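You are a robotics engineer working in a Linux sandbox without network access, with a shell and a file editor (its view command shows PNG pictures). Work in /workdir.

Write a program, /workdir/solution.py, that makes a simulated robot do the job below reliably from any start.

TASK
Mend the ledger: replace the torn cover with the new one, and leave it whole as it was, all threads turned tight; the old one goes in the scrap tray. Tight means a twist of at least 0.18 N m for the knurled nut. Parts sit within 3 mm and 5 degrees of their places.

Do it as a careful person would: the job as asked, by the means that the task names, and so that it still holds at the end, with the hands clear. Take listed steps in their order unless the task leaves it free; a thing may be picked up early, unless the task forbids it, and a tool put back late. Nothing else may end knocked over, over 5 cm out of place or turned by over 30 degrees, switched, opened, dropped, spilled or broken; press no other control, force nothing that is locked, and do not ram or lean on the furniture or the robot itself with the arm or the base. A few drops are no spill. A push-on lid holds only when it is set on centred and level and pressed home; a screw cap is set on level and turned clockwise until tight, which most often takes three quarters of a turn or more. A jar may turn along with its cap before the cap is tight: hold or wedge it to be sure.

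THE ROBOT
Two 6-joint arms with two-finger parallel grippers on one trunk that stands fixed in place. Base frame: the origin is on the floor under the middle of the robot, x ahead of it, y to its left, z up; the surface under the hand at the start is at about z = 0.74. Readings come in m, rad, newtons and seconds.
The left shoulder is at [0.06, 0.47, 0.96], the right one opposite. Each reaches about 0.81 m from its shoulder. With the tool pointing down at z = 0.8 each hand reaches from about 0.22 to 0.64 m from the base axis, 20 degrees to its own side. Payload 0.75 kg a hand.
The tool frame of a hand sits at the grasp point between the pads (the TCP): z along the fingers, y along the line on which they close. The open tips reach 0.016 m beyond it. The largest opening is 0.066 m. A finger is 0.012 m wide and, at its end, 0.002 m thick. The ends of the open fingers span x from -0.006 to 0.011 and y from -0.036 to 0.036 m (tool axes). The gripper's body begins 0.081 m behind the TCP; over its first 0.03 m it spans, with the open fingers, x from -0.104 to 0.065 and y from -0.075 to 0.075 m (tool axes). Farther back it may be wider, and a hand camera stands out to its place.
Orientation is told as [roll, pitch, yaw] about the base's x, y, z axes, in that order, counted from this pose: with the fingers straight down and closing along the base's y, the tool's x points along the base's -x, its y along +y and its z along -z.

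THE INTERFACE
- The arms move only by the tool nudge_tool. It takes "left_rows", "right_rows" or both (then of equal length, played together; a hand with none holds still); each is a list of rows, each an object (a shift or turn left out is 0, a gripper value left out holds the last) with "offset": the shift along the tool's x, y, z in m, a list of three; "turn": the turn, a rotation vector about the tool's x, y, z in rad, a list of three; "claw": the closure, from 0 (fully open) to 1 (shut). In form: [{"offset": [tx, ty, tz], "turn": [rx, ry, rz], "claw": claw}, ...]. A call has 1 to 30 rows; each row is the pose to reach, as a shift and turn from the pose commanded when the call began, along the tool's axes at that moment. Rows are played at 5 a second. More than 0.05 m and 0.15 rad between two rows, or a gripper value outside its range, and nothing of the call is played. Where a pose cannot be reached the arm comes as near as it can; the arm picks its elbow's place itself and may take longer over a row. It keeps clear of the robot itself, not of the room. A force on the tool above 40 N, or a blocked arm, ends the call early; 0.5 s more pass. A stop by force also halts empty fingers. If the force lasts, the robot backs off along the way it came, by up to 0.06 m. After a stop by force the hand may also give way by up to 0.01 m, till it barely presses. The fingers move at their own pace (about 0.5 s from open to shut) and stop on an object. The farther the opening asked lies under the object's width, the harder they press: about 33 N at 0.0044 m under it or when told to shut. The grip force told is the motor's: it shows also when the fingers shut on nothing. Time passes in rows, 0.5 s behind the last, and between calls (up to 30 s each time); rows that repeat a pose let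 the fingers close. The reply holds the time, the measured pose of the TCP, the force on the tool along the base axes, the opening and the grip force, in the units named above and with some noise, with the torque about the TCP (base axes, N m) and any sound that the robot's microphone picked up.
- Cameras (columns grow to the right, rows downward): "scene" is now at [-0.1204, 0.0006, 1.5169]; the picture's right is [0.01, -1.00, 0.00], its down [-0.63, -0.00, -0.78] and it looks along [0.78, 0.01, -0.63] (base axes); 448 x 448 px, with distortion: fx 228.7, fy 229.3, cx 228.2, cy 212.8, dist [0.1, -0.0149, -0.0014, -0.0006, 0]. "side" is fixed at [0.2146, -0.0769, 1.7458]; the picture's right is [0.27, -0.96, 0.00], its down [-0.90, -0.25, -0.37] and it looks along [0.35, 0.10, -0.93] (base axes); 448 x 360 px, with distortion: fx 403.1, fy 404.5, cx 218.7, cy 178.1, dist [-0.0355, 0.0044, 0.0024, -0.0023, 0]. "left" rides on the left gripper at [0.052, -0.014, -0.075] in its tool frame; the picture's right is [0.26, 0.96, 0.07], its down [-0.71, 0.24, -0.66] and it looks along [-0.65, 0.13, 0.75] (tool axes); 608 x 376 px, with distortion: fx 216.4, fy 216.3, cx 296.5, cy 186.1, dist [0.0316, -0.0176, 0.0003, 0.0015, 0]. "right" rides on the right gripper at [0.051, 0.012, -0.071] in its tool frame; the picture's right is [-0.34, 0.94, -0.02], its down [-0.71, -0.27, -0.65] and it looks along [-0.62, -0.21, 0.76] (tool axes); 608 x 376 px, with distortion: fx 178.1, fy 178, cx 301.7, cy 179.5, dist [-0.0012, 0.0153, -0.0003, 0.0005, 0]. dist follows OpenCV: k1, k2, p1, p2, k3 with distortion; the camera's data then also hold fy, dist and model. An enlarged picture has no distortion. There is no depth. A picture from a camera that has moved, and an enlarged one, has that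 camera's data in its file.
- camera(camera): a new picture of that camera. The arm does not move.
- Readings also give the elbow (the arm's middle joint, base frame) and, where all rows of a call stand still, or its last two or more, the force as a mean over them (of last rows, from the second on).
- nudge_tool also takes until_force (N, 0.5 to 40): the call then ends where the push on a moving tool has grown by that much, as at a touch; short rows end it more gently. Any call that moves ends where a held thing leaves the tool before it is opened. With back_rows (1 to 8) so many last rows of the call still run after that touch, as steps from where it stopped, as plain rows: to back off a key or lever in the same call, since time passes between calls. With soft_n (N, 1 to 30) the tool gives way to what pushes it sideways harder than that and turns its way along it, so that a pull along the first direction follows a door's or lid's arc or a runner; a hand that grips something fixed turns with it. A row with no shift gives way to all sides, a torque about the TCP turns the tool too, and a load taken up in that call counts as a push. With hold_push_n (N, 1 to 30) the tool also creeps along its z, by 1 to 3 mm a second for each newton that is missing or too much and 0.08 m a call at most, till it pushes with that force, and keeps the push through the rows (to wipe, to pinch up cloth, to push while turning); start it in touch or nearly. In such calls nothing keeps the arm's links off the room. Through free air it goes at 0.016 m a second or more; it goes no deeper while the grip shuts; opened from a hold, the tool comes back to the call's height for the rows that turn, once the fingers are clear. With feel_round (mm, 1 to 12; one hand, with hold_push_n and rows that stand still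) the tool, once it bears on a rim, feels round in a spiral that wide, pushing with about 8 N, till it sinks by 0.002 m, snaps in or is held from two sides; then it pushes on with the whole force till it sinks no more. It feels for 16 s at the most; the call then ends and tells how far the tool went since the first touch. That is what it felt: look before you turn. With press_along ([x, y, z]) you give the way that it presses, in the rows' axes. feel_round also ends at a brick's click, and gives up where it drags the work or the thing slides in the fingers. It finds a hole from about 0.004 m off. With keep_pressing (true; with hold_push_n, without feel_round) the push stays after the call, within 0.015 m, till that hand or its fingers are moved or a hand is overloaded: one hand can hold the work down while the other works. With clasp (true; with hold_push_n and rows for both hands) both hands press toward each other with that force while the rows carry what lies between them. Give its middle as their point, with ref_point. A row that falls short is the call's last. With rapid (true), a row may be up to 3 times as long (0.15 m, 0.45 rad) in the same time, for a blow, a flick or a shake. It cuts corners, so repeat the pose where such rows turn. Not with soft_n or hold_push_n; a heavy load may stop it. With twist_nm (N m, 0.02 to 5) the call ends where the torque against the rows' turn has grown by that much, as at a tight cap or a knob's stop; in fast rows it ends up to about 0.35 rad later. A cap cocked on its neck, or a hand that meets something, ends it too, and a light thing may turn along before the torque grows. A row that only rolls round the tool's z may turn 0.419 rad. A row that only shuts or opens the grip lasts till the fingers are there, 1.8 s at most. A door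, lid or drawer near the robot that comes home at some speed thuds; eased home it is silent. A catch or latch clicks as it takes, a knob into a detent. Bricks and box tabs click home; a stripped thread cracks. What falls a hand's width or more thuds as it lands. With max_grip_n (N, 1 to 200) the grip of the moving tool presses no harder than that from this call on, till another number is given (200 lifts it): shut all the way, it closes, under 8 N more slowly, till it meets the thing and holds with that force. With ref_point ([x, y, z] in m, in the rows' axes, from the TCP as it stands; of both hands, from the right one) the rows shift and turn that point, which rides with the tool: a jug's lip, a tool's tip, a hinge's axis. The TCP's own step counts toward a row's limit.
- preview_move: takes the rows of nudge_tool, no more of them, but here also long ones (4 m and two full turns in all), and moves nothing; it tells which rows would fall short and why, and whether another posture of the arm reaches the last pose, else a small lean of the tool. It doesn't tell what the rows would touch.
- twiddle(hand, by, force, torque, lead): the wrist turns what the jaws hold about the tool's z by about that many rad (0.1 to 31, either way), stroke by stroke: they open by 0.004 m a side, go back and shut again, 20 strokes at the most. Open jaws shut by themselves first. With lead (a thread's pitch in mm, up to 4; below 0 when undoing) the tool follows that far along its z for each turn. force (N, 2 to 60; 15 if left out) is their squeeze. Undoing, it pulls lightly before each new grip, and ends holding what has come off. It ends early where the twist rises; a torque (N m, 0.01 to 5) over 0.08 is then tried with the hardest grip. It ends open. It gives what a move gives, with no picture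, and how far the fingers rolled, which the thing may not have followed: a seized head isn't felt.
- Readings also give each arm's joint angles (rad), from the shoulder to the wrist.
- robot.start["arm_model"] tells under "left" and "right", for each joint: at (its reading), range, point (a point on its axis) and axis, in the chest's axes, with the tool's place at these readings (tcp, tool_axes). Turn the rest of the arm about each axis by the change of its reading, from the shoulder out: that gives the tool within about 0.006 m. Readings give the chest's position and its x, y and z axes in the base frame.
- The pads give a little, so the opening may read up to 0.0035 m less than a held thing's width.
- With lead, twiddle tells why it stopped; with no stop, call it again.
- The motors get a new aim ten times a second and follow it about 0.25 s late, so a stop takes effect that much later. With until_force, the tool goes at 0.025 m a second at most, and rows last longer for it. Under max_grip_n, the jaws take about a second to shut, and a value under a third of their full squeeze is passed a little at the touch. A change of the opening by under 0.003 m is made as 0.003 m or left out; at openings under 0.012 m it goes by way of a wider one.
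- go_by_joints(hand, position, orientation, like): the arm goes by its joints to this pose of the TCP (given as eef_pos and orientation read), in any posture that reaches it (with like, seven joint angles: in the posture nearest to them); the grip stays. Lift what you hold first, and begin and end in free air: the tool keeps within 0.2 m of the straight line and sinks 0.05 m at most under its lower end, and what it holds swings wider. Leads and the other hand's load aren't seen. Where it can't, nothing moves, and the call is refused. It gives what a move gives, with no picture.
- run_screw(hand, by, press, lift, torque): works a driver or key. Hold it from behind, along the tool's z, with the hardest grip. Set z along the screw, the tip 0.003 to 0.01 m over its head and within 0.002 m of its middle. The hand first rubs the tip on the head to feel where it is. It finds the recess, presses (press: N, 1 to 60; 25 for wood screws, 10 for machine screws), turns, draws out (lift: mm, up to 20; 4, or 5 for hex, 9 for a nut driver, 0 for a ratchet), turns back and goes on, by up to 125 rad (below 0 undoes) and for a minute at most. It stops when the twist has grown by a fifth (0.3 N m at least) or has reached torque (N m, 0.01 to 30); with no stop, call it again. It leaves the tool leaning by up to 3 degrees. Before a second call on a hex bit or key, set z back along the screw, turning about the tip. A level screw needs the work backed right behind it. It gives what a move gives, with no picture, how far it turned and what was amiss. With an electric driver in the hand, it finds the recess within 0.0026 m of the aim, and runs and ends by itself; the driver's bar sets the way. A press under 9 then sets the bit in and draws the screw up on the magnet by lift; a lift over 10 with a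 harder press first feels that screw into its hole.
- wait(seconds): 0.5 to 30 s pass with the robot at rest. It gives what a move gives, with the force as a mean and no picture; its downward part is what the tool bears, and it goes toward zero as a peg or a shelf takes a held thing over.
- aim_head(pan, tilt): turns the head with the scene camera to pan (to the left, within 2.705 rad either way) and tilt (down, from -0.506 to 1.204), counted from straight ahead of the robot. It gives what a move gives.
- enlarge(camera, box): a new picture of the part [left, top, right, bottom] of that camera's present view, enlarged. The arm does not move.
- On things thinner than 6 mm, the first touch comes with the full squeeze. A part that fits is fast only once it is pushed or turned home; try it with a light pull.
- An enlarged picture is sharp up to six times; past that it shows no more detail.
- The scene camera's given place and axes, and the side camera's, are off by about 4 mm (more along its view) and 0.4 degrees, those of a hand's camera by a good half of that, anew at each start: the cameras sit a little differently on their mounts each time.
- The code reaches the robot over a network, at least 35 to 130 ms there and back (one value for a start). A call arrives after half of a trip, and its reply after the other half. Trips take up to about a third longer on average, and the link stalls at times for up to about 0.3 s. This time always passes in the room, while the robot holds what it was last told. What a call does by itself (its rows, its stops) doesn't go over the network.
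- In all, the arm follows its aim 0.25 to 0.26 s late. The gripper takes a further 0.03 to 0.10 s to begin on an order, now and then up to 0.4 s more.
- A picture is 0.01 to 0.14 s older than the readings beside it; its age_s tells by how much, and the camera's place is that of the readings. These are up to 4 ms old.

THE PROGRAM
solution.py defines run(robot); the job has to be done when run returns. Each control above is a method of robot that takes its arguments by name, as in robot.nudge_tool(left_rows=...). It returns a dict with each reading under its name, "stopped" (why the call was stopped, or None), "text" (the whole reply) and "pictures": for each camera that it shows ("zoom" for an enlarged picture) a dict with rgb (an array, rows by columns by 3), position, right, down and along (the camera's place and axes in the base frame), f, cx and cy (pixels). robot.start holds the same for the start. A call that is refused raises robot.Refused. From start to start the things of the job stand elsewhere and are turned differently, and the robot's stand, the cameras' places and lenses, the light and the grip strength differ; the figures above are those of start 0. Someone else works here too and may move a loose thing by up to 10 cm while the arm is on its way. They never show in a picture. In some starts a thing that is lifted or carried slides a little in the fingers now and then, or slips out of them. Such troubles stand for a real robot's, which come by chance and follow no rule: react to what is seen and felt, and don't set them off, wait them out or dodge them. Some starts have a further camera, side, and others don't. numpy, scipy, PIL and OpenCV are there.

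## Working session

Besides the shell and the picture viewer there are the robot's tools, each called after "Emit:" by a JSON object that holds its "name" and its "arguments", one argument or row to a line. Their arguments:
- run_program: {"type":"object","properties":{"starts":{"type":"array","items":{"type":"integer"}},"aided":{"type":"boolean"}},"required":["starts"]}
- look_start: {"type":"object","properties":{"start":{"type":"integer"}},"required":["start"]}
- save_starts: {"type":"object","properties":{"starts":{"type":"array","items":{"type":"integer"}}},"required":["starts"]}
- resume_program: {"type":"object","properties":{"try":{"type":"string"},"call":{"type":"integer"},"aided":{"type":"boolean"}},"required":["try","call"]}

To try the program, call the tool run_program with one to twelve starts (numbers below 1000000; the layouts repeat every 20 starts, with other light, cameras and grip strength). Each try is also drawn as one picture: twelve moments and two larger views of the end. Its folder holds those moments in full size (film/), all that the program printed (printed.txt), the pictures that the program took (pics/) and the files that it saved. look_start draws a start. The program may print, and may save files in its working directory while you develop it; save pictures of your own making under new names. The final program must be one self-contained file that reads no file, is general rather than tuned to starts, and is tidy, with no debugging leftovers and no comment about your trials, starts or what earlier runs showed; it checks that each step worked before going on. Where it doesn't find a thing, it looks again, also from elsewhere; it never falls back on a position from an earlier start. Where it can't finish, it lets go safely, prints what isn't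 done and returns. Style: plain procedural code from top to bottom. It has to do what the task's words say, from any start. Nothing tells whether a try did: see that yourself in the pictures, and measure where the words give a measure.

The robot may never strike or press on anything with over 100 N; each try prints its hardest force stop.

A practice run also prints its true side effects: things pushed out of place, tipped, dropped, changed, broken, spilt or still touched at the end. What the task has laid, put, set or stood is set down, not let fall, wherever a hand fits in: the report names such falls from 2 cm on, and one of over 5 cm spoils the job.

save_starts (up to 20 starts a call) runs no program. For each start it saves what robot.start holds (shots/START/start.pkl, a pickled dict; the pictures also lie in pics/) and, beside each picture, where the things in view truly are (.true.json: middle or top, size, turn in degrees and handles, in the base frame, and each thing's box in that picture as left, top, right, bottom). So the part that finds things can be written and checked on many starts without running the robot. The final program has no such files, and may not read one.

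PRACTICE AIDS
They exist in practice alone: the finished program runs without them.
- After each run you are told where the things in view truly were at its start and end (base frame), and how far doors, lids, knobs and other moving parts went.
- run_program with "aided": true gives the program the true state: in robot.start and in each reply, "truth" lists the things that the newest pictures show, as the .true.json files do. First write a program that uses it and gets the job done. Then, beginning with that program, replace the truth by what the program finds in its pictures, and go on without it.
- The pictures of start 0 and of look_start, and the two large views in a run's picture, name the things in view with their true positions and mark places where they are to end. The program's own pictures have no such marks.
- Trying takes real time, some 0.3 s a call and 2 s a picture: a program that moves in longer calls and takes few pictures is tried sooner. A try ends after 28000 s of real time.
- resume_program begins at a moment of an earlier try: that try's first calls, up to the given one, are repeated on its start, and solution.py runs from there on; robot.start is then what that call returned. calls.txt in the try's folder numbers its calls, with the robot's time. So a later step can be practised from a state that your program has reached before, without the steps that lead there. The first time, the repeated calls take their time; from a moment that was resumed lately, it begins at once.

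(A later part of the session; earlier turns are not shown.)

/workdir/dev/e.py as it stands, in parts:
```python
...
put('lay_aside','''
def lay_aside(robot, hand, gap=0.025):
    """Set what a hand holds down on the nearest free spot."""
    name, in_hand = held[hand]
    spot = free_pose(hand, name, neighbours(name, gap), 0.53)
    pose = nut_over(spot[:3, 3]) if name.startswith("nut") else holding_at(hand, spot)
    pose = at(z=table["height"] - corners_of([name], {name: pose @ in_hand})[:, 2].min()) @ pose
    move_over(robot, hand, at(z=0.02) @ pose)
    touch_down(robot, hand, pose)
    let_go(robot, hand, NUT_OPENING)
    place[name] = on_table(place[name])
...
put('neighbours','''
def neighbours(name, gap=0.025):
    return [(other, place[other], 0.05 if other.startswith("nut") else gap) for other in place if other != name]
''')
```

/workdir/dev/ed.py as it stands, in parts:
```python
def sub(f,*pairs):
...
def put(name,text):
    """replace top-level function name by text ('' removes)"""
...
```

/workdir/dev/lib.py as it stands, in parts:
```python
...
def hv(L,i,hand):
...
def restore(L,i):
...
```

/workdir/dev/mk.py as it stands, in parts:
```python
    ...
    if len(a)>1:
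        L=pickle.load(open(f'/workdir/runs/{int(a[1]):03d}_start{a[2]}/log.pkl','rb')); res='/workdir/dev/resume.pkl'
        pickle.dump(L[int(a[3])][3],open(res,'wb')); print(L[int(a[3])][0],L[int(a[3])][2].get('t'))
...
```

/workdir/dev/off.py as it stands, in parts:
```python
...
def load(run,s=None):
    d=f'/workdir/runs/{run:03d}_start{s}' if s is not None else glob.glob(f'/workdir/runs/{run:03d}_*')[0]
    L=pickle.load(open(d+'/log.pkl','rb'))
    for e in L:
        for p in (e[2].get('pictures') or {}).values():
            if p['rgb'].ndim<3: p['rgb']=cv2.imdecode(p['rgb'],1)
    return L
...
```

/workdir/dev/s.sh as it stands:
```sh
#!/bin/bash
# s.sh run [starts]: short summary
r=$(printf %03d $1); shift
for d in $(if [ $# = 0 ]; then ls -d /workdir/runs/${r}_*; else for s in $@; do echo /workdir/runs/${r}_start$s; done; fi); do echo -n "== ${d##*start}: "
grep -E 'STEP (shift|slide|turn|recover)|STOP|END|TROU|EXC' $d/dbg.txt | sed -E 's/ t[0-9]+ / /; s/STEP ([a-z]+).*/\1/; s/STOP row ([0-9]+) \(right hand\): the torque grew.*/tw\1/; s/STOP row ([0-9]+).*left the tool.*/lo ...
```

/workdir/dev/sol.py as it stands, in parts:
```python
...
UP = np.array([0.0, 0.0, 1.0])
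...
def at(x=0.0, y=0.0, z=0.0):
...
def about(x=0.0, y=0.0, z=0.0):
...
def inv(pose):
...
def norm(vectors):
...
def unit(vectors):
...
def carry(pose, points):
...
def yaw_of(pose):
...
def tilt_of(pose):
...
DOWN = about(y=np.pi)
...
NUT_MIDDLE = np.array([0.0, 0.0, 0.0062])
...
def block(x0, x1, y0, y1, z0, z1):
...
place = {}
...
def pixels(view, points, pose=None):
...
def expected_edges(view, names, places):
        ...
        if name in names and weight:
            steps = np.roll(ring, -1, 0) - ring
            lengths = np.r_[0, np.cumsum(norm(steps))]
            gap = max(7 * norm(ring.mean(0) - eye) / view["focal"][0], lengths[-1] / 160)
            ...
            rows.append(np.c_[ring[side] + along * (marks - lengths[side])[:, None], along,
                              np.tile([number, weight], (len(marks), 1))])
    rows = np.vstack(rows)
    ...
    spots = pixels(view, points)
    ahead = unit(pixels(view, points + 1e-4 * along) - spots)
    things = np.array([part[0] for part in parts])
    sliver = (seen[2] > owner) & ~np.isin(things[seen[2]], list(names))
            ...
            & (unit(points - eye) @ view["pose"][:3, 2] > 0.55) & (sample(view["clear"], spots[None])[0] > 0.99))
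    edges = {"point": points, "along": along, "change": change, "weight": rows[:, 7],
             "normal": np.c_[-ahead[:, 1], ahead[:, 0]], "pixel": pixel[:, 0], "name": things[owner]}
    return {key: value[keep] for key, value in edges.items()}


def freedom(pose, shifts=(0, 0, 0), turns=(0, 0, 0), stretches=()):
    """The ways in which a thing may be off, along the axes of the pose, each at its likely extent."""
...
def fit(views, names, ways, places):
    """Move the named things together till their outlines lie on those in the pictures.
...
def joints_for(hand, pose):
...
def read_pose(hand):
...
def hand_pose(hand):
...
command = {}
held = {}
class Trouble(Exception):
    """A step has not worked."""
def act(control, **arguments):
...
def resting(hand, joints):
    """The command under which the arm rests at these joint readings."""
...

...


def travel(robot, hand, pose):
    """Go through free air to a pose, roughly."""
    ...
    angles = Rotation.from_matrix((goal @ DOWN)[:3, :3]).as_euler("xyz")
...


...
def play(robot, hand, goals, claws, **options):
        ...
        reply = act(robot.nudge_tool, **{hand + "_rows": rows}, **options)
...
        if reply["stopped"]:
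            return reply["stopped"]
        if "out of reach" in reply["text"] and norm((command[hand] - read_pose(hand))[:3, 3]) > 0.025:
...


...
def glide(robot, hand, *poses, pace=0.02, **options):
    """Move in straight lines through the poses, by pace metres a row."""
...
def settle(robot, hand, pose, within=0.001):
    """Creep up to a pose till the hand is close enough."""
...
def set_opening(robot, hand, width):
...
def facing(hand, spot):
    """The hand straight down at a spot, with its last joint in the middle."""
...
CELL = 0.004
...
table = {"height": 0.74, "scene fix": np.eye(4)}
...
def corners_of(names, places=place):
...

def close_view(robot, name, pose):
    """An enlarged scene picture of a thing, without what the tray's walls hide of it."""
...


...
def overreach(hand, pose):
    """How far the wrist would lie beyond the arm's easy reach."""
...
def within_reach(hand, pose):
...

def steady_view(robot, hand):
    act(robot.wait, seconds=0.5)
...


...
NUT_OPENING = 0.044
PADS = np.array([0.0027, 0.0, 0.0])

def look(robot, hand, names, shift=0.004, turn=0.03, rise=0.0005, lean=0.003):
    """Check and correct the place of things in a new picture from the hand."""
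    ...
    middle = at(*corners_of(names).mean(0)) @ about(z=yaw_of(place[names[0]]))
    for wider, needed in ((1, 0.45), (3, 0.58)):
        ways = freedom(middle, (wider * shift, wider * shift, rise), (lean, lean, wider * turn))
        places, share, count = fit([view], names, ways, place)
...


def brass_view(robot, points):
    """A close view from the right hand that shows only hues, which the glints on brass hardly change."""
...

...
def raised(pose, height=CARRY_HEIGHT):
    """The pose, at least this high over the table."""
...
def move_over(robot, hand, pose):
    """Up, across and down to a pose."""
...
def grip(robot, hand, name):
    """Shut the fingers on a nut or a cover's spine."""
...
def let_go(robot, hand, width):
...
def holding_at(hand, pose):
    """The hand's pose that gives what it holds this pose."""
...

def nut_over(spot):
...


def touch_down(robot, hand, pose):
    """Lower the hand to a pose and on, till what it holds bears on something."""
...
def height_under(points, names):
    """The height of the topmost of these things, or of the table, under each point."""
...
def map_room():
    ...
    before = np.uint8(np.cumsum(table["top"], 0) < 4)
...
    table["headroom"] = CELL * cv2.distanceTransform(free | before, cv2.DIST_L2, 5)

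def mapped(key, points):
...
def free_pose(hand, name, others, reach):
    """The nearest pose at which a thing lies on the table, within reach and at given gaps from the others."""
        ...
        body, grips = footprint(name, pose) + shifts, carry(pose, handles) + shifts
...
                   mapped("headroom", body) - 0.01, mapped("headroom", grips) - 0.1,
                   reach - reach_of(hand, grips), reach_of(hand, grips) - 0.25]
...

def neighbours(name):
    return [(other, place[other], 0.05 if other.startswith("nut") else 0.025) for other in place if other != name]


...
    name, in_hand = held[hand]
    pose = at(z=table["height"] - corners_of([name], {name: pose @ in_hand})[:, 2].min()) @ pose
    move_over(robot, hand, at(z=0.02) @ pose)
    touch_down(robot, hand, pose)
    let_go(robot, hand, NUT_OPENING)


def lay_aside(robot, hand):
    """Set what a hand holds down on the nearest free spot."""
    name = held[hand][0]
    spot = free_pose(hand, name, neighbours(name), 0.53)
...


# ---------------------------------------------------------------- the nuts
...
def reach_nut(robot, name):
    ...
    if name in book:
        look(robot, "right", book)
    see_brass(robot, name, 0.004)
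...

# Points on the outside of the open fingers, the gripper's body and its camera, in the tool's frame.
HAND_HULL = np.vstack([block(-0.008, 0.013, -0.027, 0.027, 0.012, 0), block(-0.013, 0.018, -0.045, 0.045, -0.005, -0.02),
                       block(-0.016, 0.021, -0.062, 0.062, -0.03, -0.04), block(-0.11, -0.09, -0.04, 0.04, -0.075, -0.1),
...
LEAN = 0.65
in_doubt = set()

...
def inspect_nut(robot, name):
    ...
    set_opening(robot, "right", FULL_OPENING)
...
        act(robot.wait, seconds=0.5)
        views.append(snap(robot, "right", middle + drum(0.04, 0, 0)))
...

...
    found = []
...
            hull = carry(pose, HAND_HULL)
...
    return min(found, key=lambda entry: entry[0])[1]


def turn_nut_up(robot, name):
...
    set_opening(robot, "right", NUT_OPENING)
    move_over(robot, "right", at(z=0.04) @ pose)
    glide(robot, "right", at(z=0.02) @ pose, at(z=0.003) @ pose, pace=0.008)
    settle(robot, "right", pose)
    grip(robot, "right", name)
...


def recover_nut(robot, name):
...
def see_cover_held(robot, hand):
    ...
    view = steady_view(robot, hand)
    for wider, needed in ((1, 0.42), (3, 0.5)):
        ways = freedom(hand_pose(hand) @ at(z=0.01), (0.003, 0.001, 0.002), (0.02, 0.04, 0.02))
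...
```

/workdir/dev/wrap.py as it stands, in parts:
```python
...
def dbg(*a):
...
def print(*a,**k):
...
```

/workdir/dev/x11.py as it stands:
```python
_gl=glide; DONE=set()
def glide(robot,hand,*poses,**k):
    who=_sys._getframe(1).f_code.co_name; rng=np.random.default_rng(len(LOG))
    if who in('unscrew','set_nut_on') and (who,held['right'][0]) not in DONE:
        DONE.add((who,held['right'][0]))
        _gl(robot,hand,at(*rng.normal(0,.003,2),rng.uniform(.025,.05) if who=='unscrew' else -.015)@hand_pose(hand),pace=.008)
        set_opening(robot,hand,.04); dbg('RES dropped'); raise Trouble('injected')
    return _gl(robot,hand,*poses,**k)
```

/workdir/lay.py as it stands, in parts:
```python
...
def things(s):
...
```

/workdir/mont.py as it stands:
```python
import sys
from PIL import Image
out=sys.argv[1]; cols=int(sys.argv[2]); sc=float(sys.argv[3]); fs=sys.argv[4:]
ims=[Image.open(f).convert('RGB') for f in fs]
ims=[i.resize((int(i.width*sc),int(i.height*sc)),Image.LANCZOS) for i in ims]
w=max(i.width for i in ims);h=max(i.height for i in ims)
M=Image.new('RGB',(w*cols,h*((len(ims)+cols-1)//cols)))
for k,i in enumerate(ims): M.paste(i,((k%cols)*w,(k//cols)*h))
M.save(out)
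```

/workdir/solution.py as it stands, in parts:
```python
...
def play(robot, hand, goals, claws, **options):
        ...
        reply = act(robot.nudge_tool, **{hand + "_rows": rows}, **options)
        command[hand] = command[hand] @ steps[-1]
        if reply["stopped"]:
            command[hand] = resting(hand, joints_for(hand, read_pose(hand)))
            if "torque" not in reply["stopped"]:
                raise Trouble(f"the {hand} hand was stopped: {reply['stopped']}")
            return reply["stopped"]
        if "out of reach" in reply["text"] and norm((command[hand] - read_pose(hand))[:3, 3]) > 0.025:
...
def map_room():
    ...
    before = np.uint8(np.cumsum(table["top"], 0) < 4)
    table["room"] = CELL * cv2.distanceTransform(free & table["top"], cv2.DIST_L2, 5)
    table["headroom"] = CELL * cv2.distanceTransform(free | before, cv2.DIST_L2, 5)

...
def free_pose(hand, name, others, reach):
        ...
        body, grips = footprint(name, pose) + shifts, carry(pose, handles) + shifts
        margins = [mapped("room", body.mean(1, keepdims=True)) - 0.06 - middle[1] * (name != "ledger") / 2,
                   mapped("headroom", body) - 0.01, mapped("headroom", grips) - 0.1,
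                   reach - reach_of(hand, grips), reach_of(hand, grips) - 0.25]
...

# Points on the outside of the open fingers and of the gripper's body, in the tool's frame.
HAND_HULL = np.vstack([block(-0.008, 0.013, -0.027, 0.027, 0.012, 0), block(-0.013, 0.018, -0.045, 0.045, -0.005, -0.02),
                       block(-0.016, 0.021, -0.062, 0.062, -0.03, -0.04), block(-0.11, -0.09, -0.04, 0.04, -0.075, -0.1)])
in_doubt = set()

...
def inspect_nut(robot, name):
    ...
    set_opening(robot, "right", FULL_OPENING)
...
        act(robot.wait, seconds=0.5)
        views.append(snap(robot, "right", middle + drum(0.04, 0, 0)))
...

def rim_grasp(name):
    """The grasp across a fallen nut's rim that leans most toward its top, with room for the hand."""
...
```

View /workdir/pics/a.png

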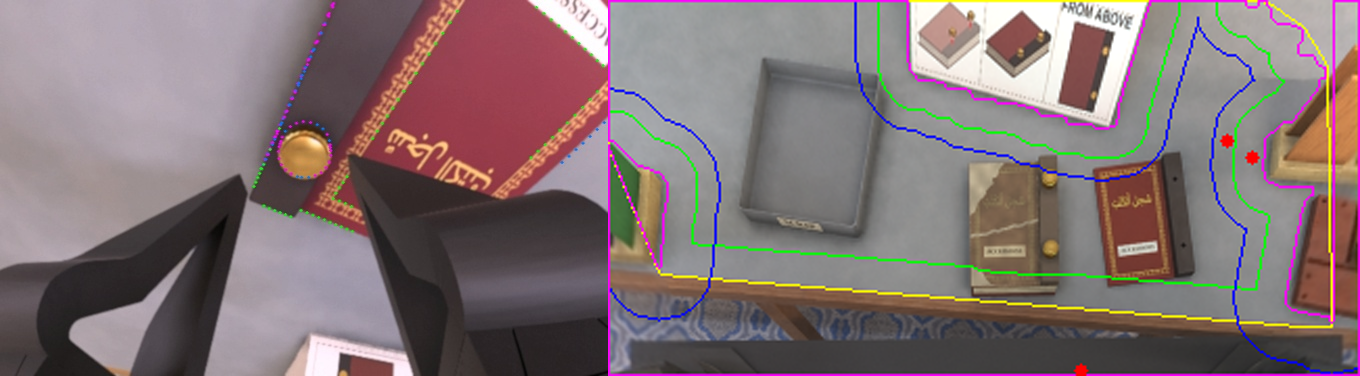

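```bash
cd /workdir/dev; python - <<'E'
from ed import *
put('nut_over','''
def nut_over(spot):
    """The right hand's pose that brings the underside of the nut in it to a spot."""
    return facing("right", spot) @ at(*-held["right"][1][:3, 3])
''')
sub('h','LEAN = 0.65\n','')
sub('i','neighbours(name, gap=0.025)','neighbours(name)','else gap) for other','else 0.025) for other','def lay_aside(robot, hand, gap=0.025)','def lay_aside(robot, hand)','neighbours(name, gap), 0.53','neighbours(name), 0.53',
'''    table["room"] = CELL * cv2.distanceTransform(free & table["top"], cv2.DIST_L2, 5)
''','''    inside, outside = (cv2.distanceTransform(np.uint8(free & table["top"] == side), cv2.DIST_L2, 5) for side in (1, 0))
    table["room"] = CELL * (inside - outside)
''','''        margins = [mapped("room", body.mean(1, keepdims=True)) - 0.06 - middle[1] * (name != "ledger") / 2,
''','''        room = mapped("room", body.mean(1, keepdims=True))
        margins = [room - 0.06 - middle[1] * (name != "ledger") / 2, 10 * (room - 0.04),
''')
put('rim_grasp','''
def best_stance(name, middle, lean, cost):
    """The hand's pose round a nut's middle, turned any way and leaning up to so far, that has room and costs least."""
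    found = []
    for roll in np.linspace(-2.8, 2.8, 57):
        for share in np.linspace(0, 1, 6):
            pose = facing("right", middle) @ about(z=roll) @ about(y=share * lean) @ at(*-PADS) @ at(z=-0.012)
            hull = carry(pose, HAND_HULL)
            ground = height_under(hull, set(place) - {name}) + 0.2 * (mapped("headroom", hull) < 0.015)
            lack = np.maximum(np.r_[ground - hull[:, 2], overreach("right", raised(pose, 0.14))], 0).sum()
            straight = joints_for("right", pose)[4] < 0.3 or abs(joints_for("right", pose)[3]) > 2.2
            found.append((30 * lack + 0.3 * straight + 0.02 * abs(roll) + cost(pose), pose))
    return min(found, key=lambda entry: entry[0])[1]
''')
put('turn_nut_up','''
def turn_nut_up(robot, name):
    """Grip a nut across its rim and set it on the open table, turned so far toward upright that it tips on."""
    axis = place[name][:3, 2]
    pose = best_stance(name, carry(place[name], NUT_MIDDLE), LEAN,
                       lambda pose: 5 * abs(pose[:3, 1] @ axis) + tilt_of(DOWN @ inv(pose) @ place[name]))
    set_opening(robot, "right", NUT_OPENING)
    move_over(robot, "right", at(z=0.04) @ pose)
    glide(robot, "right", at(z=0.02) @ pose, at(z=0.003) @ pose, pace=0.008)
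    settle(robot, "right", pose)
    grip(robot, "right", name)
    glide(robot, "right", raised(pose, 0.14), pace=0.008)
    spot = free_pose("right", name, neighbours(name), 0.51)[:3, 3]
    pose = best_stance(name, spot + 0.012 * UP, -LEAN, lambda pose: tilt_of(pose @ held["right"][1]))
    travel(robot, "right", raised(pose, 0.14))
    set_down(robot, "right", pose)
''')
put('lay_aside','''
def set_down(robot, hand, pose):
    """Set what a hand holds on the table, with the hand straight over or under this pose."""
    name, in_hand = held[hand]
    pose = at(z=table["height"] - corners_of([name], {name: pose @ in_hand})[:, 2].min()) @ pose
    move_over(robot, hand, at(z=0.02) @ pose)
    touch_down(robot, hand, pose)
    let_go(robot, hand, NUT_OPENING)


def lay_aside(robot, hand):
    """Set what a hand holds down on the nearest free spot."""
    name = held[hand][0]
    spot = free_pose(hand, name, neighbours(name), 0.53)
    set_down(robot, hand, nut_over(spot[:3, 3]) if name.startswith("nut") else holding_at(hand, spot))
''')
sub('jj','''block(-0.11, -0.09, -0.04, 0.04, -0.075, -0.1)])
''','''block(-0.11, -0.09, -0.04, 0.04, -0.075, -0.1),
                       block(0.04, 0.08, -0.025, 0.04, -0.05, -0.09)])
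LEAN = 0.65
''',"of the open fingers and of the gripper's body","of the open fingers, the gripper's body and its camera",
'''    for roll in (-1.5, 0, 1.5):
        move_over(robot, "right", within_reach("right", raised(facing("right", middle)) @ about(z=roll) @ at(x=0.09)))
''','''    poses = [raised(facing("right", middle)) @ about(z=roll) @ at(x=0.09) for roll in np.linspace(-1.6, 1.6, 9)]
    rooms = [mapped("headroom", carry(pose, HAND_HULL)).min() for pose in poses]
    poses = [pose for pose, room in zip(poses, rooms) if room >= min(0.04, sorted(rooms)[-5])]
    for pose in (poses[0], poses[len(poses) // 2], poses[-1]):
        move_over(robot, "right", within_reach("right", pose))
''')
sub('e','''    act(robot.go_by_joints, hand=hand, position=goal[:3, 3].tolist(), orientation=angles.tolist())
    command[hand] = goal
''','''    reply = act(robot.go_by_joints, hand=hand, position=goal[:3, 3].tolist(), orientation=angles.tolist())
    note_command(hand, goal, reply["stopped"])
''','''        command[hand] = command[hand] @ steps[-1]
        if reply["stopped"]:
            command[hand] = resting(hand, joints_for(hand, read_pose(hand)))
            if "torque" not in reply["stopped"]:
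                raise Trouble(f"the {hand} hand was stopped: {reply['stopped']}")
''','''        note_command(hand, command[hand] @ steps[-1], reply["stopped"])
        if reply["stopped"]:
''','def travel(robot','''def note_command(hand, goal, stopped):
    """Keep track of the commanded pose. Any stop but one on torque is a setback."""
    command[hand] = resting(hand, joints_for(hand, read_pose(hand))) if stopped else goal
    if stopped and "torque" not in stopped:
        raise Trouble(f"the {hand} hand was stopped: {stopped}")


def travel(robot''')
E
python chk.py; cat > vf.py <<'E'
# vf.py runs.. : fit share statistics by caller
from lib import *
import collections,re
R=collections.defaultdict(list)
for run in map(int,sys.argv[1:]):
  for d in glob.glob(f'/workdir/runs/{run:03d}_*'):
    s=int(d.split('start')[1]); L=pickle.load(open(d+'/log.pkl','rb')); best={}
    for l in open(d+'/dbg.txt'):
        m=re.match(r'(\d+) t\d+ +fit (\S+) (\S+) (\d+)',l)
        if m: k=(int(m[1]),re.sub(r'\d','',m[2])); best[k]=max(best.get(k,0),float(m[3]))
    for (i,n),v in best.items():
        w=[x for x in L[i][2]['who'].split('>') if x not in('snap','steady_view','brass_view','close_view','search','find')]
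        R['>'.join(w[-2:])+' '+n].append((v,run,s,i))
for k,v in sorted(R.items()):
    v.sort(); print(k,len(v),'med',v[len(v)//2][0],*[f'{a:.2f}@{b}/{c}/{d}' for a,b,c,d in v[:4] if a<.62])
E
python vf.py 34 39
```

```text
unused run
[1436, 1437] 1856
attempt>ready_left tray 12 med 0.95
attempt>ready_right ledger+ 18 med 0.77
attempt>ready_right new 14 med 0.8
fit_new_cover>find_cover new 16 med 0.81 0.42@34/16/370
fit_new_cover>find_ledger ledger+ 15 med 0.84
hand_over>see_cover_held torn 12 med 0.69 0.55@34/19/304
lay_in_tray>look tray 12 med 0.78
lay_in_tray>see_cover_held torn 24 med 0.73 0.50@34/19/323 0.55@34/4/340 0.57@34/5/415 0.59@34/16/317
lift_cover>see_cover_held torn 26 med 0.83 0.47@34/5/368 0.50@34/5/371 0.50@34/19/301 0.60@34/19/298
lower_new_cover>see_brass post 14 med 1.0
lower_new_cover>see_cover_held new 14 med 0.95
make_room>take_stock new 36 med 0.81 0.61@34/5/116
put_nut_on>see_brass nut 24 med 0.92
reach_nut>look ledger+ 75 med 0.82 0.41@39/29/1104 0.48@34/5/284 0.56@39/29/322 0.56@39/29/745
reach_nut>see_brass nut 112 med 0.89 0.00@34/17/594
ready_right>calibrate ledger+ 12 med 0.9 0.57@34/19/43
scrap_torn_cover>find_cover torn 32 med 0.86 0.42@34/5/383 0.50@34/14/392
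scrap_torn_cover>find_tray tray 26 med 0.95
see_post>see_brass post 30 med 0.75 0.60@34/5/453
set_nut_on>see_brass nut 29 med 0.84 0.27@34/18/417 0.27@34/18/456 0.38@34/18/493
set_nut_on>see_brass tip 64 med 0.79 0.53@39/29/720 0.59@39/29/699
take_cover>look ledger+ 14 med 0.77 0.58@34/14/98 0.61@34/19/100
take_cover>look new 26 med 0.83 0.51@34/5/458 0.56@34/5/148 0.56@34/5/511 0.60@34/5/121
take_cover>look torn 26 med 0.75 0.55@34/4/332 0.59@34/5/361
take_nut_off>take_stock new 59 med 0.81
take_stock>find_ledger ledger+ 233 med 0.79 0.07@34/19/749 0.11@34/17/816 0.14@34/19/115 0.15@39/33/1067
take_stock>find_tray tray 158 med 0.95
unscrew>see_brass nut 27 med 1.0
wind_up>see_brass nut 365 med 0.93
```

```bash
cd /workdir/runs; python ../mont.py ../pics/a.png 2 1 034_start5/fits/0368_torn.jpg 034_start19/fits/0301_torn.jpg 034_start5/fits/0284_ledger.jpg 039_start29/fits/0745_ledger.jpg 034_start5/fits/0458_new.jpg 034_start19/fits/0323_torn.jpg && echo ok; grep -h -E '^(368|284|458) ' 034_start5/dbg.txt; grep -h -E '^(301|323) ' 034_start19/dbg.txt; grep -h '^745 ' 039_start29/dbg.txt
```

```text
ok
284 t363   fit ledger+ 0.48 67 d [-0.6  0.5 -0. ] [-0.  0. -0.] -> [ 432.1 -182.9  736.8] 1.1 0.0
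368 t504   fit torn 0.47 84 d [ 0.4  1.2 -0. ] [ 0.3 -0.4 -0. ] -> [ 431.5 -185.   805.8] 0.5 0.1
458 t607   fit new 0.51 67 d [-1.7  1.7  0.2] [ 0.  -0.  -0.1] -> [ 505.9 -387.1  737. ] 8.3 0.0
301 t407   fit torn 0.50 97 d [ 0.4 -0.2  0.4] [-0.1 -0.1  0.1] -> [352.  -41.  816.7] -24.2 1.0
323 t440   fit torn 0.50 72 d [ 0.6 -0.  -7.6] [ 0.1 -5.2 -0.1] -> [448.1 280.9 805.9] -173.8 5.0
745 t1050   fit ledger+ 0.56 149 d [-2.3 -3.  -0.4] [-0.3  0.2 -0.1] -> [ 470.5 -196.   739.1] -5.3 0.4
```

View /workdir/pics/a.png

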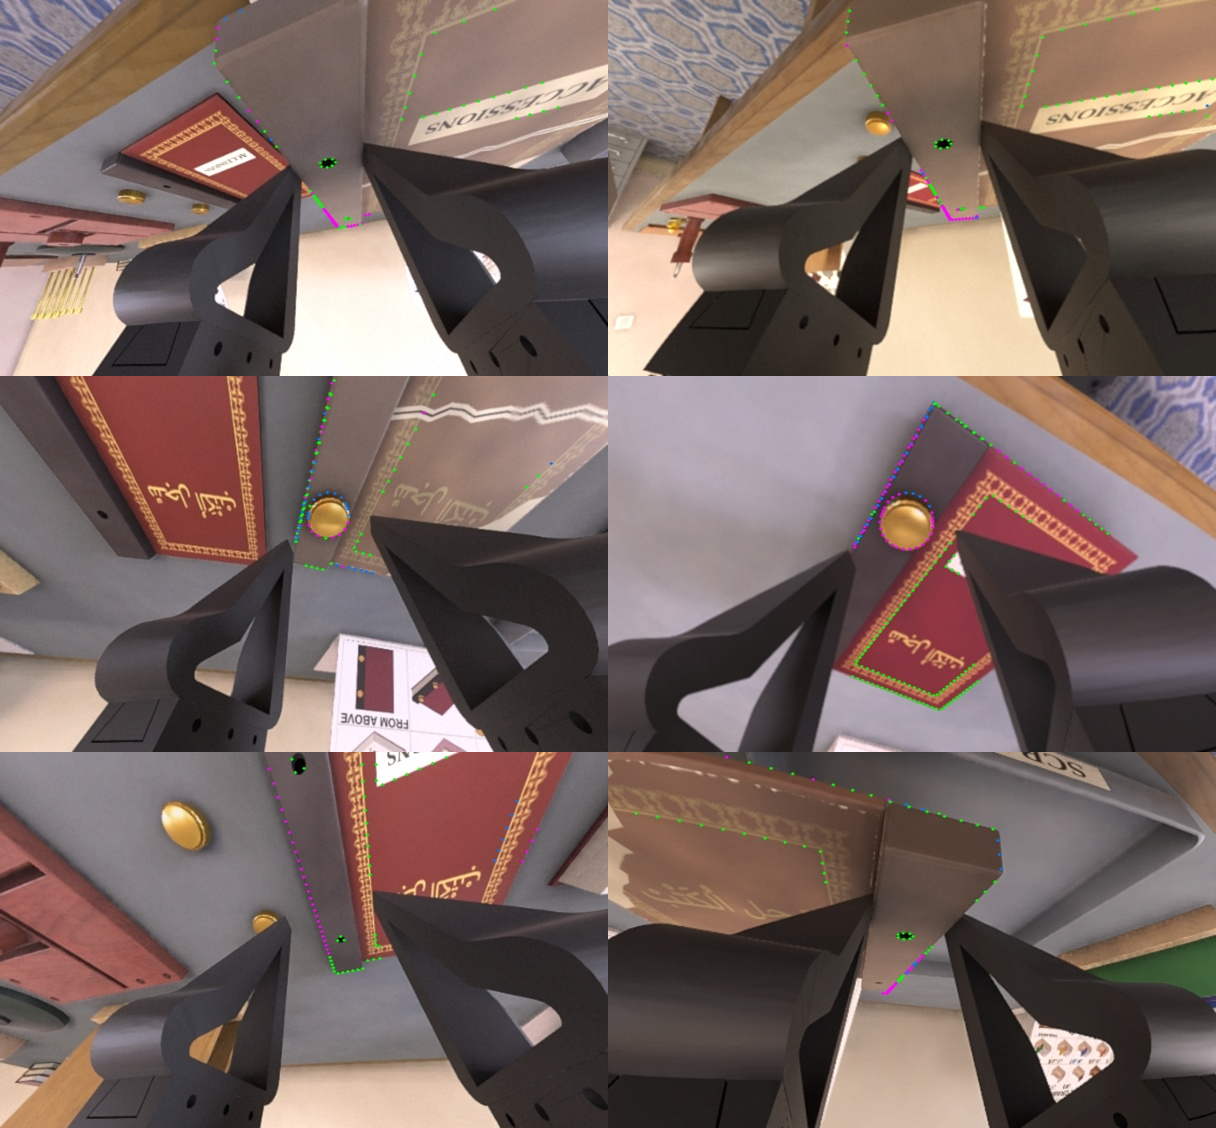

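```bash
cd /workdir/dev; cat > t14.py <<'E'
from lib import *
import collections
rng=np.random.default_rng(0); R=collections.defaultdict(lambda:([],[]))
for run,s in [(34,18),(34,14),(34,15),(34,16),(34,17),(34,19),(34,4),(34,5),(39,26),(39,29),(39,33),(31,2),(31,8),(31,10),(31,11)]:
    L=load(run,s)
    for i,(nm,kw,rep,_) in enumerate(L):
        w=rep.get('who','').split('>')
        if nm!='camera' or len(w)<4 or w[-3] not in('look','see_cover_held'): continue
        name=glob.glob(f'/workdir/runs/{run:03d}_start{s}/fits/{i:04d}_*')[0].split('_')[-1][:-4]; h=kw['camera']
        restore(L,i-1); v=hv(L,i,h); names=list(book) if name=='ledger' else [name]
        def go(P):
            mid=at(*corners_of(names,P).mean(0))@about(z=yaw_of(P[names[0]]))
            ways=freedom(mid,(.004,.004,.0005),(.003,.003,.03)) if w[-3]=='look' else freedom(hand_pose(h)@at(z=.01),(.003,.001,.002),(.02,.04,.02))
            return fit([v],names,ways,P)
        P,sh,c=go(place); k=w[-3]+' '+name; R[k][0].append((sh,c))
        for _ in range(3):
            if w[-3]=='look': m=at(*P[name][:3,3]); D=m@about(z=rng.uniform(0,7))@at(x=rng.uniform(.02,.08)); D=at(*D[:3,3])@about(z=rng.normal(0,.1))@inv(m)
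            else: m=hand_pose(h); D=m@about(y=rng.choice([-1,1])*rng.uniform(.3,.6))@inv(m)
            Q,sh,c=go({n:D@p if n in names else p for n,p in P.items()})
            if norm(Q[name][:3,3]-P[name][:3,3])>.006 and c>15: R[k][1].append(sh)
for k,(t,f) in R.items():
    t=np.array(t); print(k,len(t),'true',np.sort(t[:,0])[:4].round(2),np.median(t[:,0]).round(2),'count',t[:,1].min().round(),'false',np.percentile(f,(50,90,97,100)).round(2))
E
python t14.py; python - <<'E'
from ed import *
sub('c','np.tile([number, weight], (len(marks), 1))','np.tile([number, weight, gap], (len(marks), 1))','''    ahead = unit(pixels(view, points + 1e-4 * along) - spots)
''','''    spacing = (pixels(view, points + 0.01 * rows[:, 8:] * along) - spots) / 0.01
''','''"weight": rows[:, 7],
             "normal": np.c_[-ahead[:, 1], ahead[:, 0]], "pixel": pixel[:, 0], "name": things[owner]}''','''"pixel": pixel[:, 0], "name": things[owner],
             "normal": unit(spacing)[:, ::-1] * (-1, 1), "weight": rows[:, 7] * np.minimum(norm(spacing) / 5, 1)}''')
E
python t14.py
```

```text
look new 33 true [0.51 0.56 0.56 0.6 ] 0.84 count 56.0 false [0.2  0.51 0.73 0.94]
look ledger 121 true [0.41 0.48 0.54 0.56] 0.81 count 56.0 false [0.21 0.41 0.49 0.71]
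look torn 32 true [0.27 0.32 0.5  0.56] 0.71 count 63.0 false [0.2  0.42 0.5  0.52]
see_cover_held torn 77 true [0.47 0.5  0.5  0.5 ] 0.8 count 60.0 false [0.3  0.41 0.48 0.53]
look tray 15 true [0.6  0.64 0.71 0.74] 0.78 count 30.0 false [0.14 0.37 0.59 0.63]
see_cover_held new 17 true [0.78 0.82 0.82 0.88] 0.92 count 60.0 false [0.29 0.51 0.56 0.57]
look new 33 true [0.48 0.54 0.55 0.59] 0.85 count 53.0 false [0.2  0.5  0.73 0.94]
look ledger 121 true [0.39 0.48 0.54 0.54] 0.81 count 53.0 false [0.2  0.43 0.49 0.7 ]
look torn 32 true [0.28 0.29 0.48 0.56] 0.71 count 55.0 false [0.21 0.42 0.5  0.51]
see_cover_held torn 77 true [0.61 0.62 0.65 0.65] 0.81 count 43.0 false [0.28 0.42 0.45 0.6 ]
look tray 15 true [0.6  0.61 0.71 0.73] 0.77 count 29.0 false [0.13 0.39 0.58 0.62]
see_cover_held new 17 true [0.76 0.8  0.81 0.88] 0.91 count 50.0 false [0.27 0.45 0.58 0.62]
```

```bash
cd /workdir/dev; python - <<'E'
from ed import *
sub('h','def look(robot, hand, names, shift=0.004, turn=0.03, rise=0.0005, lean=0.003):','def look(robot, hand, names, rise=0.0005, lean=0.003, enough=0.45):','((1, 0.45), (3, 0.58))','((1, enough), (3, 0.58))','(wider * shift, wider * shift, rise), (lean, lean, wider * turn)','(0.004 * wider, 0.004 * wider, rise), (lean, lean, 0.03 * wider)')
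sub('j','look(robot, "right", book)','look(robot, "right", book, enough=0.33)')
sub('k','((1, 0.42), (3, 0.5))','((1, 0.45), (3, 0.52))')
E
python t5.py 2>&1 | tail -23 | cut -c1-110; python mk.py x11.py
```

```text
0 | 1 [-7. 14. -0.] -0.4 | 3 [ -3.  10. -10.] -0.4 | 1 [-13.  10.   1.] 0.1[(390, 0.7), (46, 0.9), (51, 0.9)] 
1 | 3 [  1.   6. -10.] 0.2 | 1 [  8.   1. -16.] 0.4 | 1 [-5.  7. -8.] -0.3[(57, 1.0), (41, 0.6), (60, 1.0)] 9
2 | 1 [  7.  -0. -10.] -0.2 | 1 [ 10.   2. -14.] 0.3 | 1 [ 5.  5. -7.] 179.7[(12, 0.7), (9, 0.6)] 7
3 | 1 [10.  6. -5.] 0.2 | 1 [11.  4. -5.] 0.6 | 1 [ 1.  9. -1.] 0.3[(269, 0.7), (46, 0.9), (47, 0.9)] 8
4 | 1 [11.  5. -8.] -0.3 | 3 [ 9.  4. -5.] -0.2 | 1 [14.  4. -4.] -179.6[(29, 0.8), (43, 0.8)] 8
5 | 1 [-2. -5.  5.] -0.1 | 3 [-3. -5.  8.] 0.3 | 1 [-9. -6.  8.] 0.0[(18, 0.6), (21, 0.6)] 7
6 | 1 [14. -6. -7.] -0.0 | 1 [11. -6. -5.] -0.1 | 1 [10.  5. -7.] 0.7[(38, 0.9), (41, 0.9)] 8
7 | 1 [-14.  11.  11.] 0.1 | 1 [-5.  7. -0.] 1.2 | 1 [-25.   0.  10.] -179.9[(305, 0.6), (62, 1.0), (12, 0.7),
8 | 1 [-9. -1.  8.] 0.4 | 1 [-10.   3.   7.] 0.4 | 1 [-18.  -6.  10.] -179.9[(27, 0.6), (47, 0.9), (48, 0.9)] 
9 | 1 [4. 2. 5.] 0.7 | 1 [5. 0. 5.] 0.6 | 1 [-5. -2.  5.] -179.9[(48, 1.0), (49, 1.0), (112, 0.6), (9, 0.6), (
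10 | 1 [ 2. -7.  2.] -0.4 | 3 [ 4. -8.  0.] -0.1 | 1 [ 6. -1.  4.] 179.7[(43, 0.9), (45, 1.0)] 7
11 | 1 [ 6. -1. -5.] -0.2 | 1 [ 6. -3. -3.] 0.6 | 1 [ 5. -2. -6.] -179.5[(314, 0.7), (57, 1.0), (57, 1.0), (64
12 | 1 [-2. -5.  1.] -0.4 | 1 [-2. -3. -2.] -0.3 | 1 [-2. -8.  0.] 0.3[(467, 0.7)] 7
13 | 1 [ 4. -5. -3.] -0.2 | 1 [ 4. -6. -2.] -0.2 | 1 [-1. -7. -3.] 0.3[(15, 0.6), (33, 0.6), (9, 0.7), (19, 0.
14 | 1 [ 10.  -1. -12.] -0.3 | 1 [ 12.  -5. -14.] 0.4 | 1 [ 6. -1. -9.] -0.0[(22, 0.7), (25, 0.7)] 8
15 | 1 [5. 7. 8.] 0.6 | 1 [7. 3. 9.] 0.3 | 1 [2. 1. 9.] -179.7[(45, 0.9), (184, 0.6), (48, 0.9)] 8
16 | 1 [ 6.  7. -6.] 0.3 | 1 [ 12.   2. -11.] 0.3 | 1 [ 3.  8. -6.] -179.5[(39, 0.8), (42, 0.8), (63, 0.7)] 7
17 | 1 [ 9. -5.  4.] -0.7 | 1 [  5. -11.   3.] -0.3 | 1 [ 5. -9.  3.] -0.7[(195, 0.6), (42, 1.0), (50, 0.9)] 7
18 | 3 [-4.  1.  7.] 0.5 | 3 [-6.  1.  6.] -0.3 | 1 [-8. -2.  8.] -0.4[(9, 0.6)] 10
19 | 3 [-6.  5. -4.] 0.0 | 1 [  3.   6. -11.] 1.0 | 1 [-13.   2.  -4.] -179.9[(31, 0.8), (37, 0.8)] 10
22 | 1 [ 11. -10.  -9.] -0.3 | 1 [16. -5. -9.] 0.3 | 1 [ 4. -5. -7.] 179.9[(58, 1.1), (22, 0.6), (67, 1.0)] 6
25 | 1 [8. 9. 4.] 0.2 | 1 [ 2. 12. 11.] 0.4 | 1 [6. 7. 8.] -179.8[(44, 0.9), (52, 0.9)] 7
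```

Emit:
{"name": "run_program", "arguments": {
  "starts": [26,36,30],
  "aided": true
}}

```text
start 26: the program ran to its end; ended at 1644 s after 1175 calls; force stops 0; side effects: none; picture: runs/040_start26/film.png
truly, at the start (base frame, m): back board middle [0.437, -0.03, 0.778], turned -74.0 degrees; page section middle [0.438, -0.032, 0.758], turned -74.0 degrees; page section middle [0.438, -0.032, 0.767], turned -74.0 degrees; new cover middle [0.434, -0.175, 0.755], turned -75.0 degrees; knurled nut middle [0.395, -0.107, 0.807], turned -34.0 degrees; knurled nut middle [0.514, -0.073, 0.806], turned 74.0 degrees; torn cover middle [0.437, -0.03, 0.789], turned -74.0 degrees; scrap tray top [0.567, 0.321, 0.751], turned -100.0 degrees; scrap tray middle [0.567, 0.321, 0.764], turned -100.0 degrees
truly, at the end (base frame, m): back board middle [0.438, -0.029, 0.776], turned -74.0 degrees; page section middle [0.437, -0.03, 0.756], turned -74.0 degrees; page section middle [0.437, -0.03, 0.765], turned -74.0 degrees; page section middle [0.437, -0.03, 0.774], turned -74.0 degrees; new cover middle [0.437, -0.029, 0.786], turned -74.0 degrees; knurled nut middle [0.396, -0.107, 0.802], turned -98.0 degrees; knurled nut middle [0.515, -0.072, 0.802], turned -140.0 degrees; torn cover middle [0.568, 0.314, 0.759], turned 80.0 degrees; scrap tray top [0.567, 0.321, 0.751], turned -100.0 degrees; guide card middle [0.445, 0.643, 0.804], turned -95.0 degrees; guide card middle [0.448, 0.682, 0.804], turned -95.0 degrees; partition middle [0.527, -0.61, 0.829], turned -95.0 degrees; grooved shelf middle [0.352, -0.702, 0.768], turned -102.0 degrees; guide card middle [0.451, 0.721, 0.804], turned -95.0 degrees; partition middle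 [0.572, -0.615, 0.829], turned -95.0 degrees; guide card middle [0.455, 0.759, 0.804], turned -95.0 degrees

start 36: the program ran to its end; ended at 1443 s after 1090 calls; force stops 0; side effects: none; picture: runs/040_start36/film.png
truly, at the start (base frame, m): back board middle [0.449, -0.043, 0.778], turned -105.0 degrees; page section middle [0.449, -0.045, 0.757], turned -105.0 degrees; page section middle [0.449, -0.045, 0.767], turned -105.0 degrees; page section middle [0.449, -0.045, 0.776], turned -105.0 degrees; new cover middle [0.456, -0.226, 0.754], turned -84.0 degrees; knurled nut middle [0.368, -0.09, 0.807], turned -105.0 degrees; knurled nut middle [0.495, -0.124, 0.808], turned 59.0 degrees; torn cover middle [0.449, -0.043, 0.789], turned -105.0 degrees; scrap tray top [0.449, 0.289, 0.75], turned -98.0 degrees; scrap tray middle [0.449, 0.289, 0.764], turned -98.0 degrees
truly, at the end (base frame, m): back board middle [0.448, -0.061, 0.776], turned -104.0 degrees; page section middle [0.447, -0.062, 0.755], turned -104.0 degrees; page section middle [0.447, -0.062, 0.764], turned -104.0 degrees; page section middle [0.447, -0.062, 0.774], turned -104.0 degrees; new cover middle [0.448, -0.061, 0.787], turned -103.0 degrees; knurled nut middle [0.369, -0.11, 0.804], turned 174.0 degrees; knurled nut middle [0.497, -0.141, 0.804], turned 78.0 degrees; torn cover middle [0.45, 0.283, 0.759], turned 83.0 degrees; scrap tray top [0.449, 0.289, 0.75], turned -98.0 degrees; guide card middle [0.336, 0.541, 0.8], turned -63.0 degrees; guide card middle [0.319, 0.574, 0.8], turned -63.0 degrees; guide card middle [0.352, 0.509, 0.8], turned -63.0 degrees; guide card middle [0.303, 0.607, 0.8], turned -63.0 degrees; guide card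 middle [0.286, 0.64, 0.8], turned -63.0 degrees; guide card middle [0.269, 0.673, 0.8], turned -63.0 degrees; guide stand middle [0.302, 0.608, 0.759], turned -63.0 degrees

start 30: the program ran to its end; ended at 1832 s after 1345 calls; force stops 0; side effects: none; picture: runs/040_start30/film.png
truly, at the start (base frame, m): back board middle [0.497, -0.111, 0.767], turned -98.0 degrees; page section middle [0.497, -0.112, 0.748], turned -98.0 degrees; page section middle [0.497, -0.112, 0.757], turned -98.0 degrees; page section middle [0.497, -0.112, 0.765], turned -98.0 degrees; new cover middle [0.476, -0.186, 0.744], turned -111.0 degrees; knurled nut middle [0.429, -0.163, 0.793], turned 135.0 degrees; knurled nut middle [0.548, -0.179, 0.794], turned 121.0 degrees; torn cover middle [0.497, -0.111, 0.777], turned -98.0 degrees; scrap tray top [0.547, 0.135, 0.74], turned 172.0 degrees; scrap tray middle [0.547, 0.135, 0.755], turned 172.0 degrees; partition middle [0.619, -0.55, 0.82], turned -87.0 degrees; partition middle [0.666, -0.547, 0.82], turned -87.0 degrees
truly, at the end (base frame, m): back board middle [0.497, -0.11, 0.763], turned -98.0 degrees; page section middle [0.497, -0.111, 0.744], turned -98.0 degrees; page section middle [0.497, -0.112, 0.753], turned -98.0 degrees; page section middle [0.498, -0.112, 0.761], turned -98.0 degrees; new cover middle [0.498, -0.111, 0.773], turned -98.0 degrees; knurled nut middle [0.429, -0.162, 0.788], turned 161.0 degrees; knurled nut middle [0.548, -0.179, 0.788], turned 179.0 degrees; torn cover middle [0.521, 0.149, 0.748], turned -8.0 degrees; scrap tray top [0.546, 0.135, 0.74], turned 172.0 degrees; guide card middle [0.357, 0.678, 0.79], turned -87.0 degrees; guide card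 middle [0.355, 0.714, 0.79], turned -87.0 degrees; guide card middle [0.353, 0.751, 0.79], turned -87.0 degrees; grooved shelf middle [0.464, -0.637, 0.755], turned -87.0 degrees; guide card middle [0.351, 0.788, 0.79], turned -87.0 degrees; partition middle [0.619, -0.55, 0.82], turned -87.0 degrees; guide stand middle [0.35, 0.789, 0.749], turned -87.0 degrees
```

```bash
cd /workdir/dev; sed -i "s#\$d/dbg.txt | sed#\$d/dbg.txt | grep -v injected | sed#" s.sh; ./s.sh 40; cat ../runs/040_*/printed.txt
```

```text
== 26: 90 slide|113 shift|210 recover|341 recover|525 recover|539 turn|562 recover|577 turn|603 recover|851 recover|866 turn|892 recover|907 turn|933 recover|1149 shift|1175 END real 1475 cpu 98|
== 30: 90 slide|113 shift|212 recover|227 turn|258 recover|273 turn|299 recover|314 turn|340 recover|355 turn|381 recover|396 turn|420 recover|435 turn|462 recover|554 recover|569 turn|594 recover|609 turn|634 recover|783 recover|798 turn|824 recover|839 turn|863 recover|1079 recover|1093 turn|1115 recover|1319 shift|1344 END real 1566 cpu 141|
== 36: 90 slide|187 recover|220 lost10|220 T:stroke>spin>note_command|235 recover|380 recover|395 turn|407 STOP ght hand): the held thing left the tool.|407 T:turn_nut_up>travel>note_command|422 recover|437 turn|466 recover|523 T:scrap_torn_cover>lay_in_tray>see_cover_held|533 T:scrap_torn_cover>lay_in_tray>see_cover_held|639 recover|654 turn|682 recover|877 recover|892 turn|918 recover|1089 END real 1241 cpu 119|
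```

```bash
cd /workdir/dev; for s in 30 36; do echo $s; grep POSE ../runs/040_start$s/dbg.txt | tac | awk '!s[$1]++' | tac | cut -d' ' -f1,4- | head -7; done; grep -E '^(5[0-5][0-9]) .*fit torn' ../runs/040_start36/dbg.txt | cut -c1-130 | head -14; python v.py 40 36 507 545 | grep -E 'TRUE|set_op' | sed -E 's/TRUE.*(torn [^]]*]).*/\1/' | cut -c1-100 | head -30; cd ../runs; python ../mont.py ../pics/a.png 2 1 040_start36/fits/0523_torn.jpg 040_start36/fits/0533_torn.jpg
```

```text
30
227 nut0 [ 0.4475 -0.1534  0.784 ] 91 0.64 true [ 0.456 -0.16   0.783] 90
273 nut0 [ 0.3994 -0.4073  0.7455] 180 0.85 true [ 0.406 -0.413  0.743] 180
314 nut0 [ 0.3928 -0.4114  0.7451] 180 0.85 true [ 0.4   -0.417  0.743] 180
355 nut0 [ 0.3948 -0.4072  0.7453] 180 0.85 true [ 0.387 -0.427  0.749] 109
396 nut0 [ 0.3873 -0.4128  0.7455] 180 0.84 true [ 0.385 -0.426  0.749] 114
435 nut0 [ 0.3779 -0.4278  0.7496] 86 0.67 true [ 0.386 -0.432  0.749] 90
477 nut0 [ 0.3776 -0.4236  0.7419] 0 0.86 true [ 0.385 -0.429  0.743] 0
36
202 nut0 [ 0.3781 -0.0881  0.8   ] 0 0.73 true [ 0.364 -0.091  0.809] 0
250 nut0 [ 0.3899 -0.1023  0.8004] 0 0.73 true [ 0.376 -0.105  0.809] 0
395 nut1 [ 0.5115 -0.1381  0.8014] 36 0.69 true [ 0.497 -0.142  0.81 ] 33
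437 nut1 [ 0.523  -0.3523  0.7623] 0 0.78 true [ 0.508 -0.356  0.771] 0
481 nut1 [ 0.5223 -0.4128  0.7452] 0 0.84 true [ 0.508 -0.416  0.754] 0
654 nut0 [ 0.4142 -0.0761  0.7897] 94 0.67 true [ 0.4   -0.082  0.797] 90
697 nut0 [ 0.4086 -0.2012  0.7451] 0 0.83 true [ 0.394 -0.204  0.754] 0
504 t662   fit torn 0.80 70 d [-0.5  0.7 -1.2] [0.1 1.3 0.4] -> [ 450.5 -119.   803.9] -11.7 1.8
507 t665   fit torn 0.85 70 d [-0.1 -0.2 -0.1] [0.1 0.  0.1] -> [ 448.5 -124.1  816.7] -12.3 0.8
510 t672   fit torn 0.48 74 d [-1.7 -2.   5.5] [-1.3 -3.6 -1.2] -> [480.3  -2.5 829.2] 89.1 3.4
515 t678   fit torn 0.55 61 d [-2.1  2.1 -4.6] [-0.2  2.   1.4] -> [478.3  -4.5 824.4] 90.5 1.7
523 t689   fit torn 0.35 56 d [-1.  -0.4  6.2] [-0.8  7.4  0.5] -> [478.8  -4.6 829.4] 90.6 6.3
523 t689   fit torn 0.33 52 d [ -7.8 -10.4   8.9] [-4.5  6.4  5.2] -> [488.8 -11.4 832.1] 95.1 7.7
533 t695   fit torn 0.35 56 d [-0.7 -0.4  6.6] [-1.   7.8  0.8] -> [479.1  -3.5 829.2] 90.8 6.6
533 t695   fit torn 0.36 58 d [-13.1   4.5   9.9] [-3.6 10.9 -3.9] -> [474.1 -16.1 832. ] 85.6 10.4
543 t700   fit torn 0.45 54 d [-0.5  1.   1.3] [-0.1  3.6 -0.9] -> [477.8  -3.1 824. ] 89.2 2.4
548 t708   fit torn 0.76 54 d [ 5.3 -0.8 -6.6] [ 0.3 -4.9  0.6] -> [419.2 251.9 809.4] 173.4 5.3
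    507 torn [ 450  -62  833 -103    1]
    508 torn [397  -4 840   0   0]
511 take_cover>set_opening l [ 281.7  517.3 1040.5] F [ 0 -1  0] Mz 0.12 w 47.0 
518 grip>set_opening l [477.7  70.5 849. ] F [-2  2  0] Mz -0.01 w 34.6 
519 let_go>set_opening r [479.2 -62.  847.5] F [3 2 0] Mz 0.0 w 47.4 
525 let_go>set_opening r [ 282.1 -516.5 1040.6] F [3 2 1] Mz -0.13 w 47.4 
535 let_go>set_opening r [ 281.6 -517.2 1040.6] F [-2  1 -2] Mz 0.02 w 47.4 
    544 torn [400 182 827  83   5]
```

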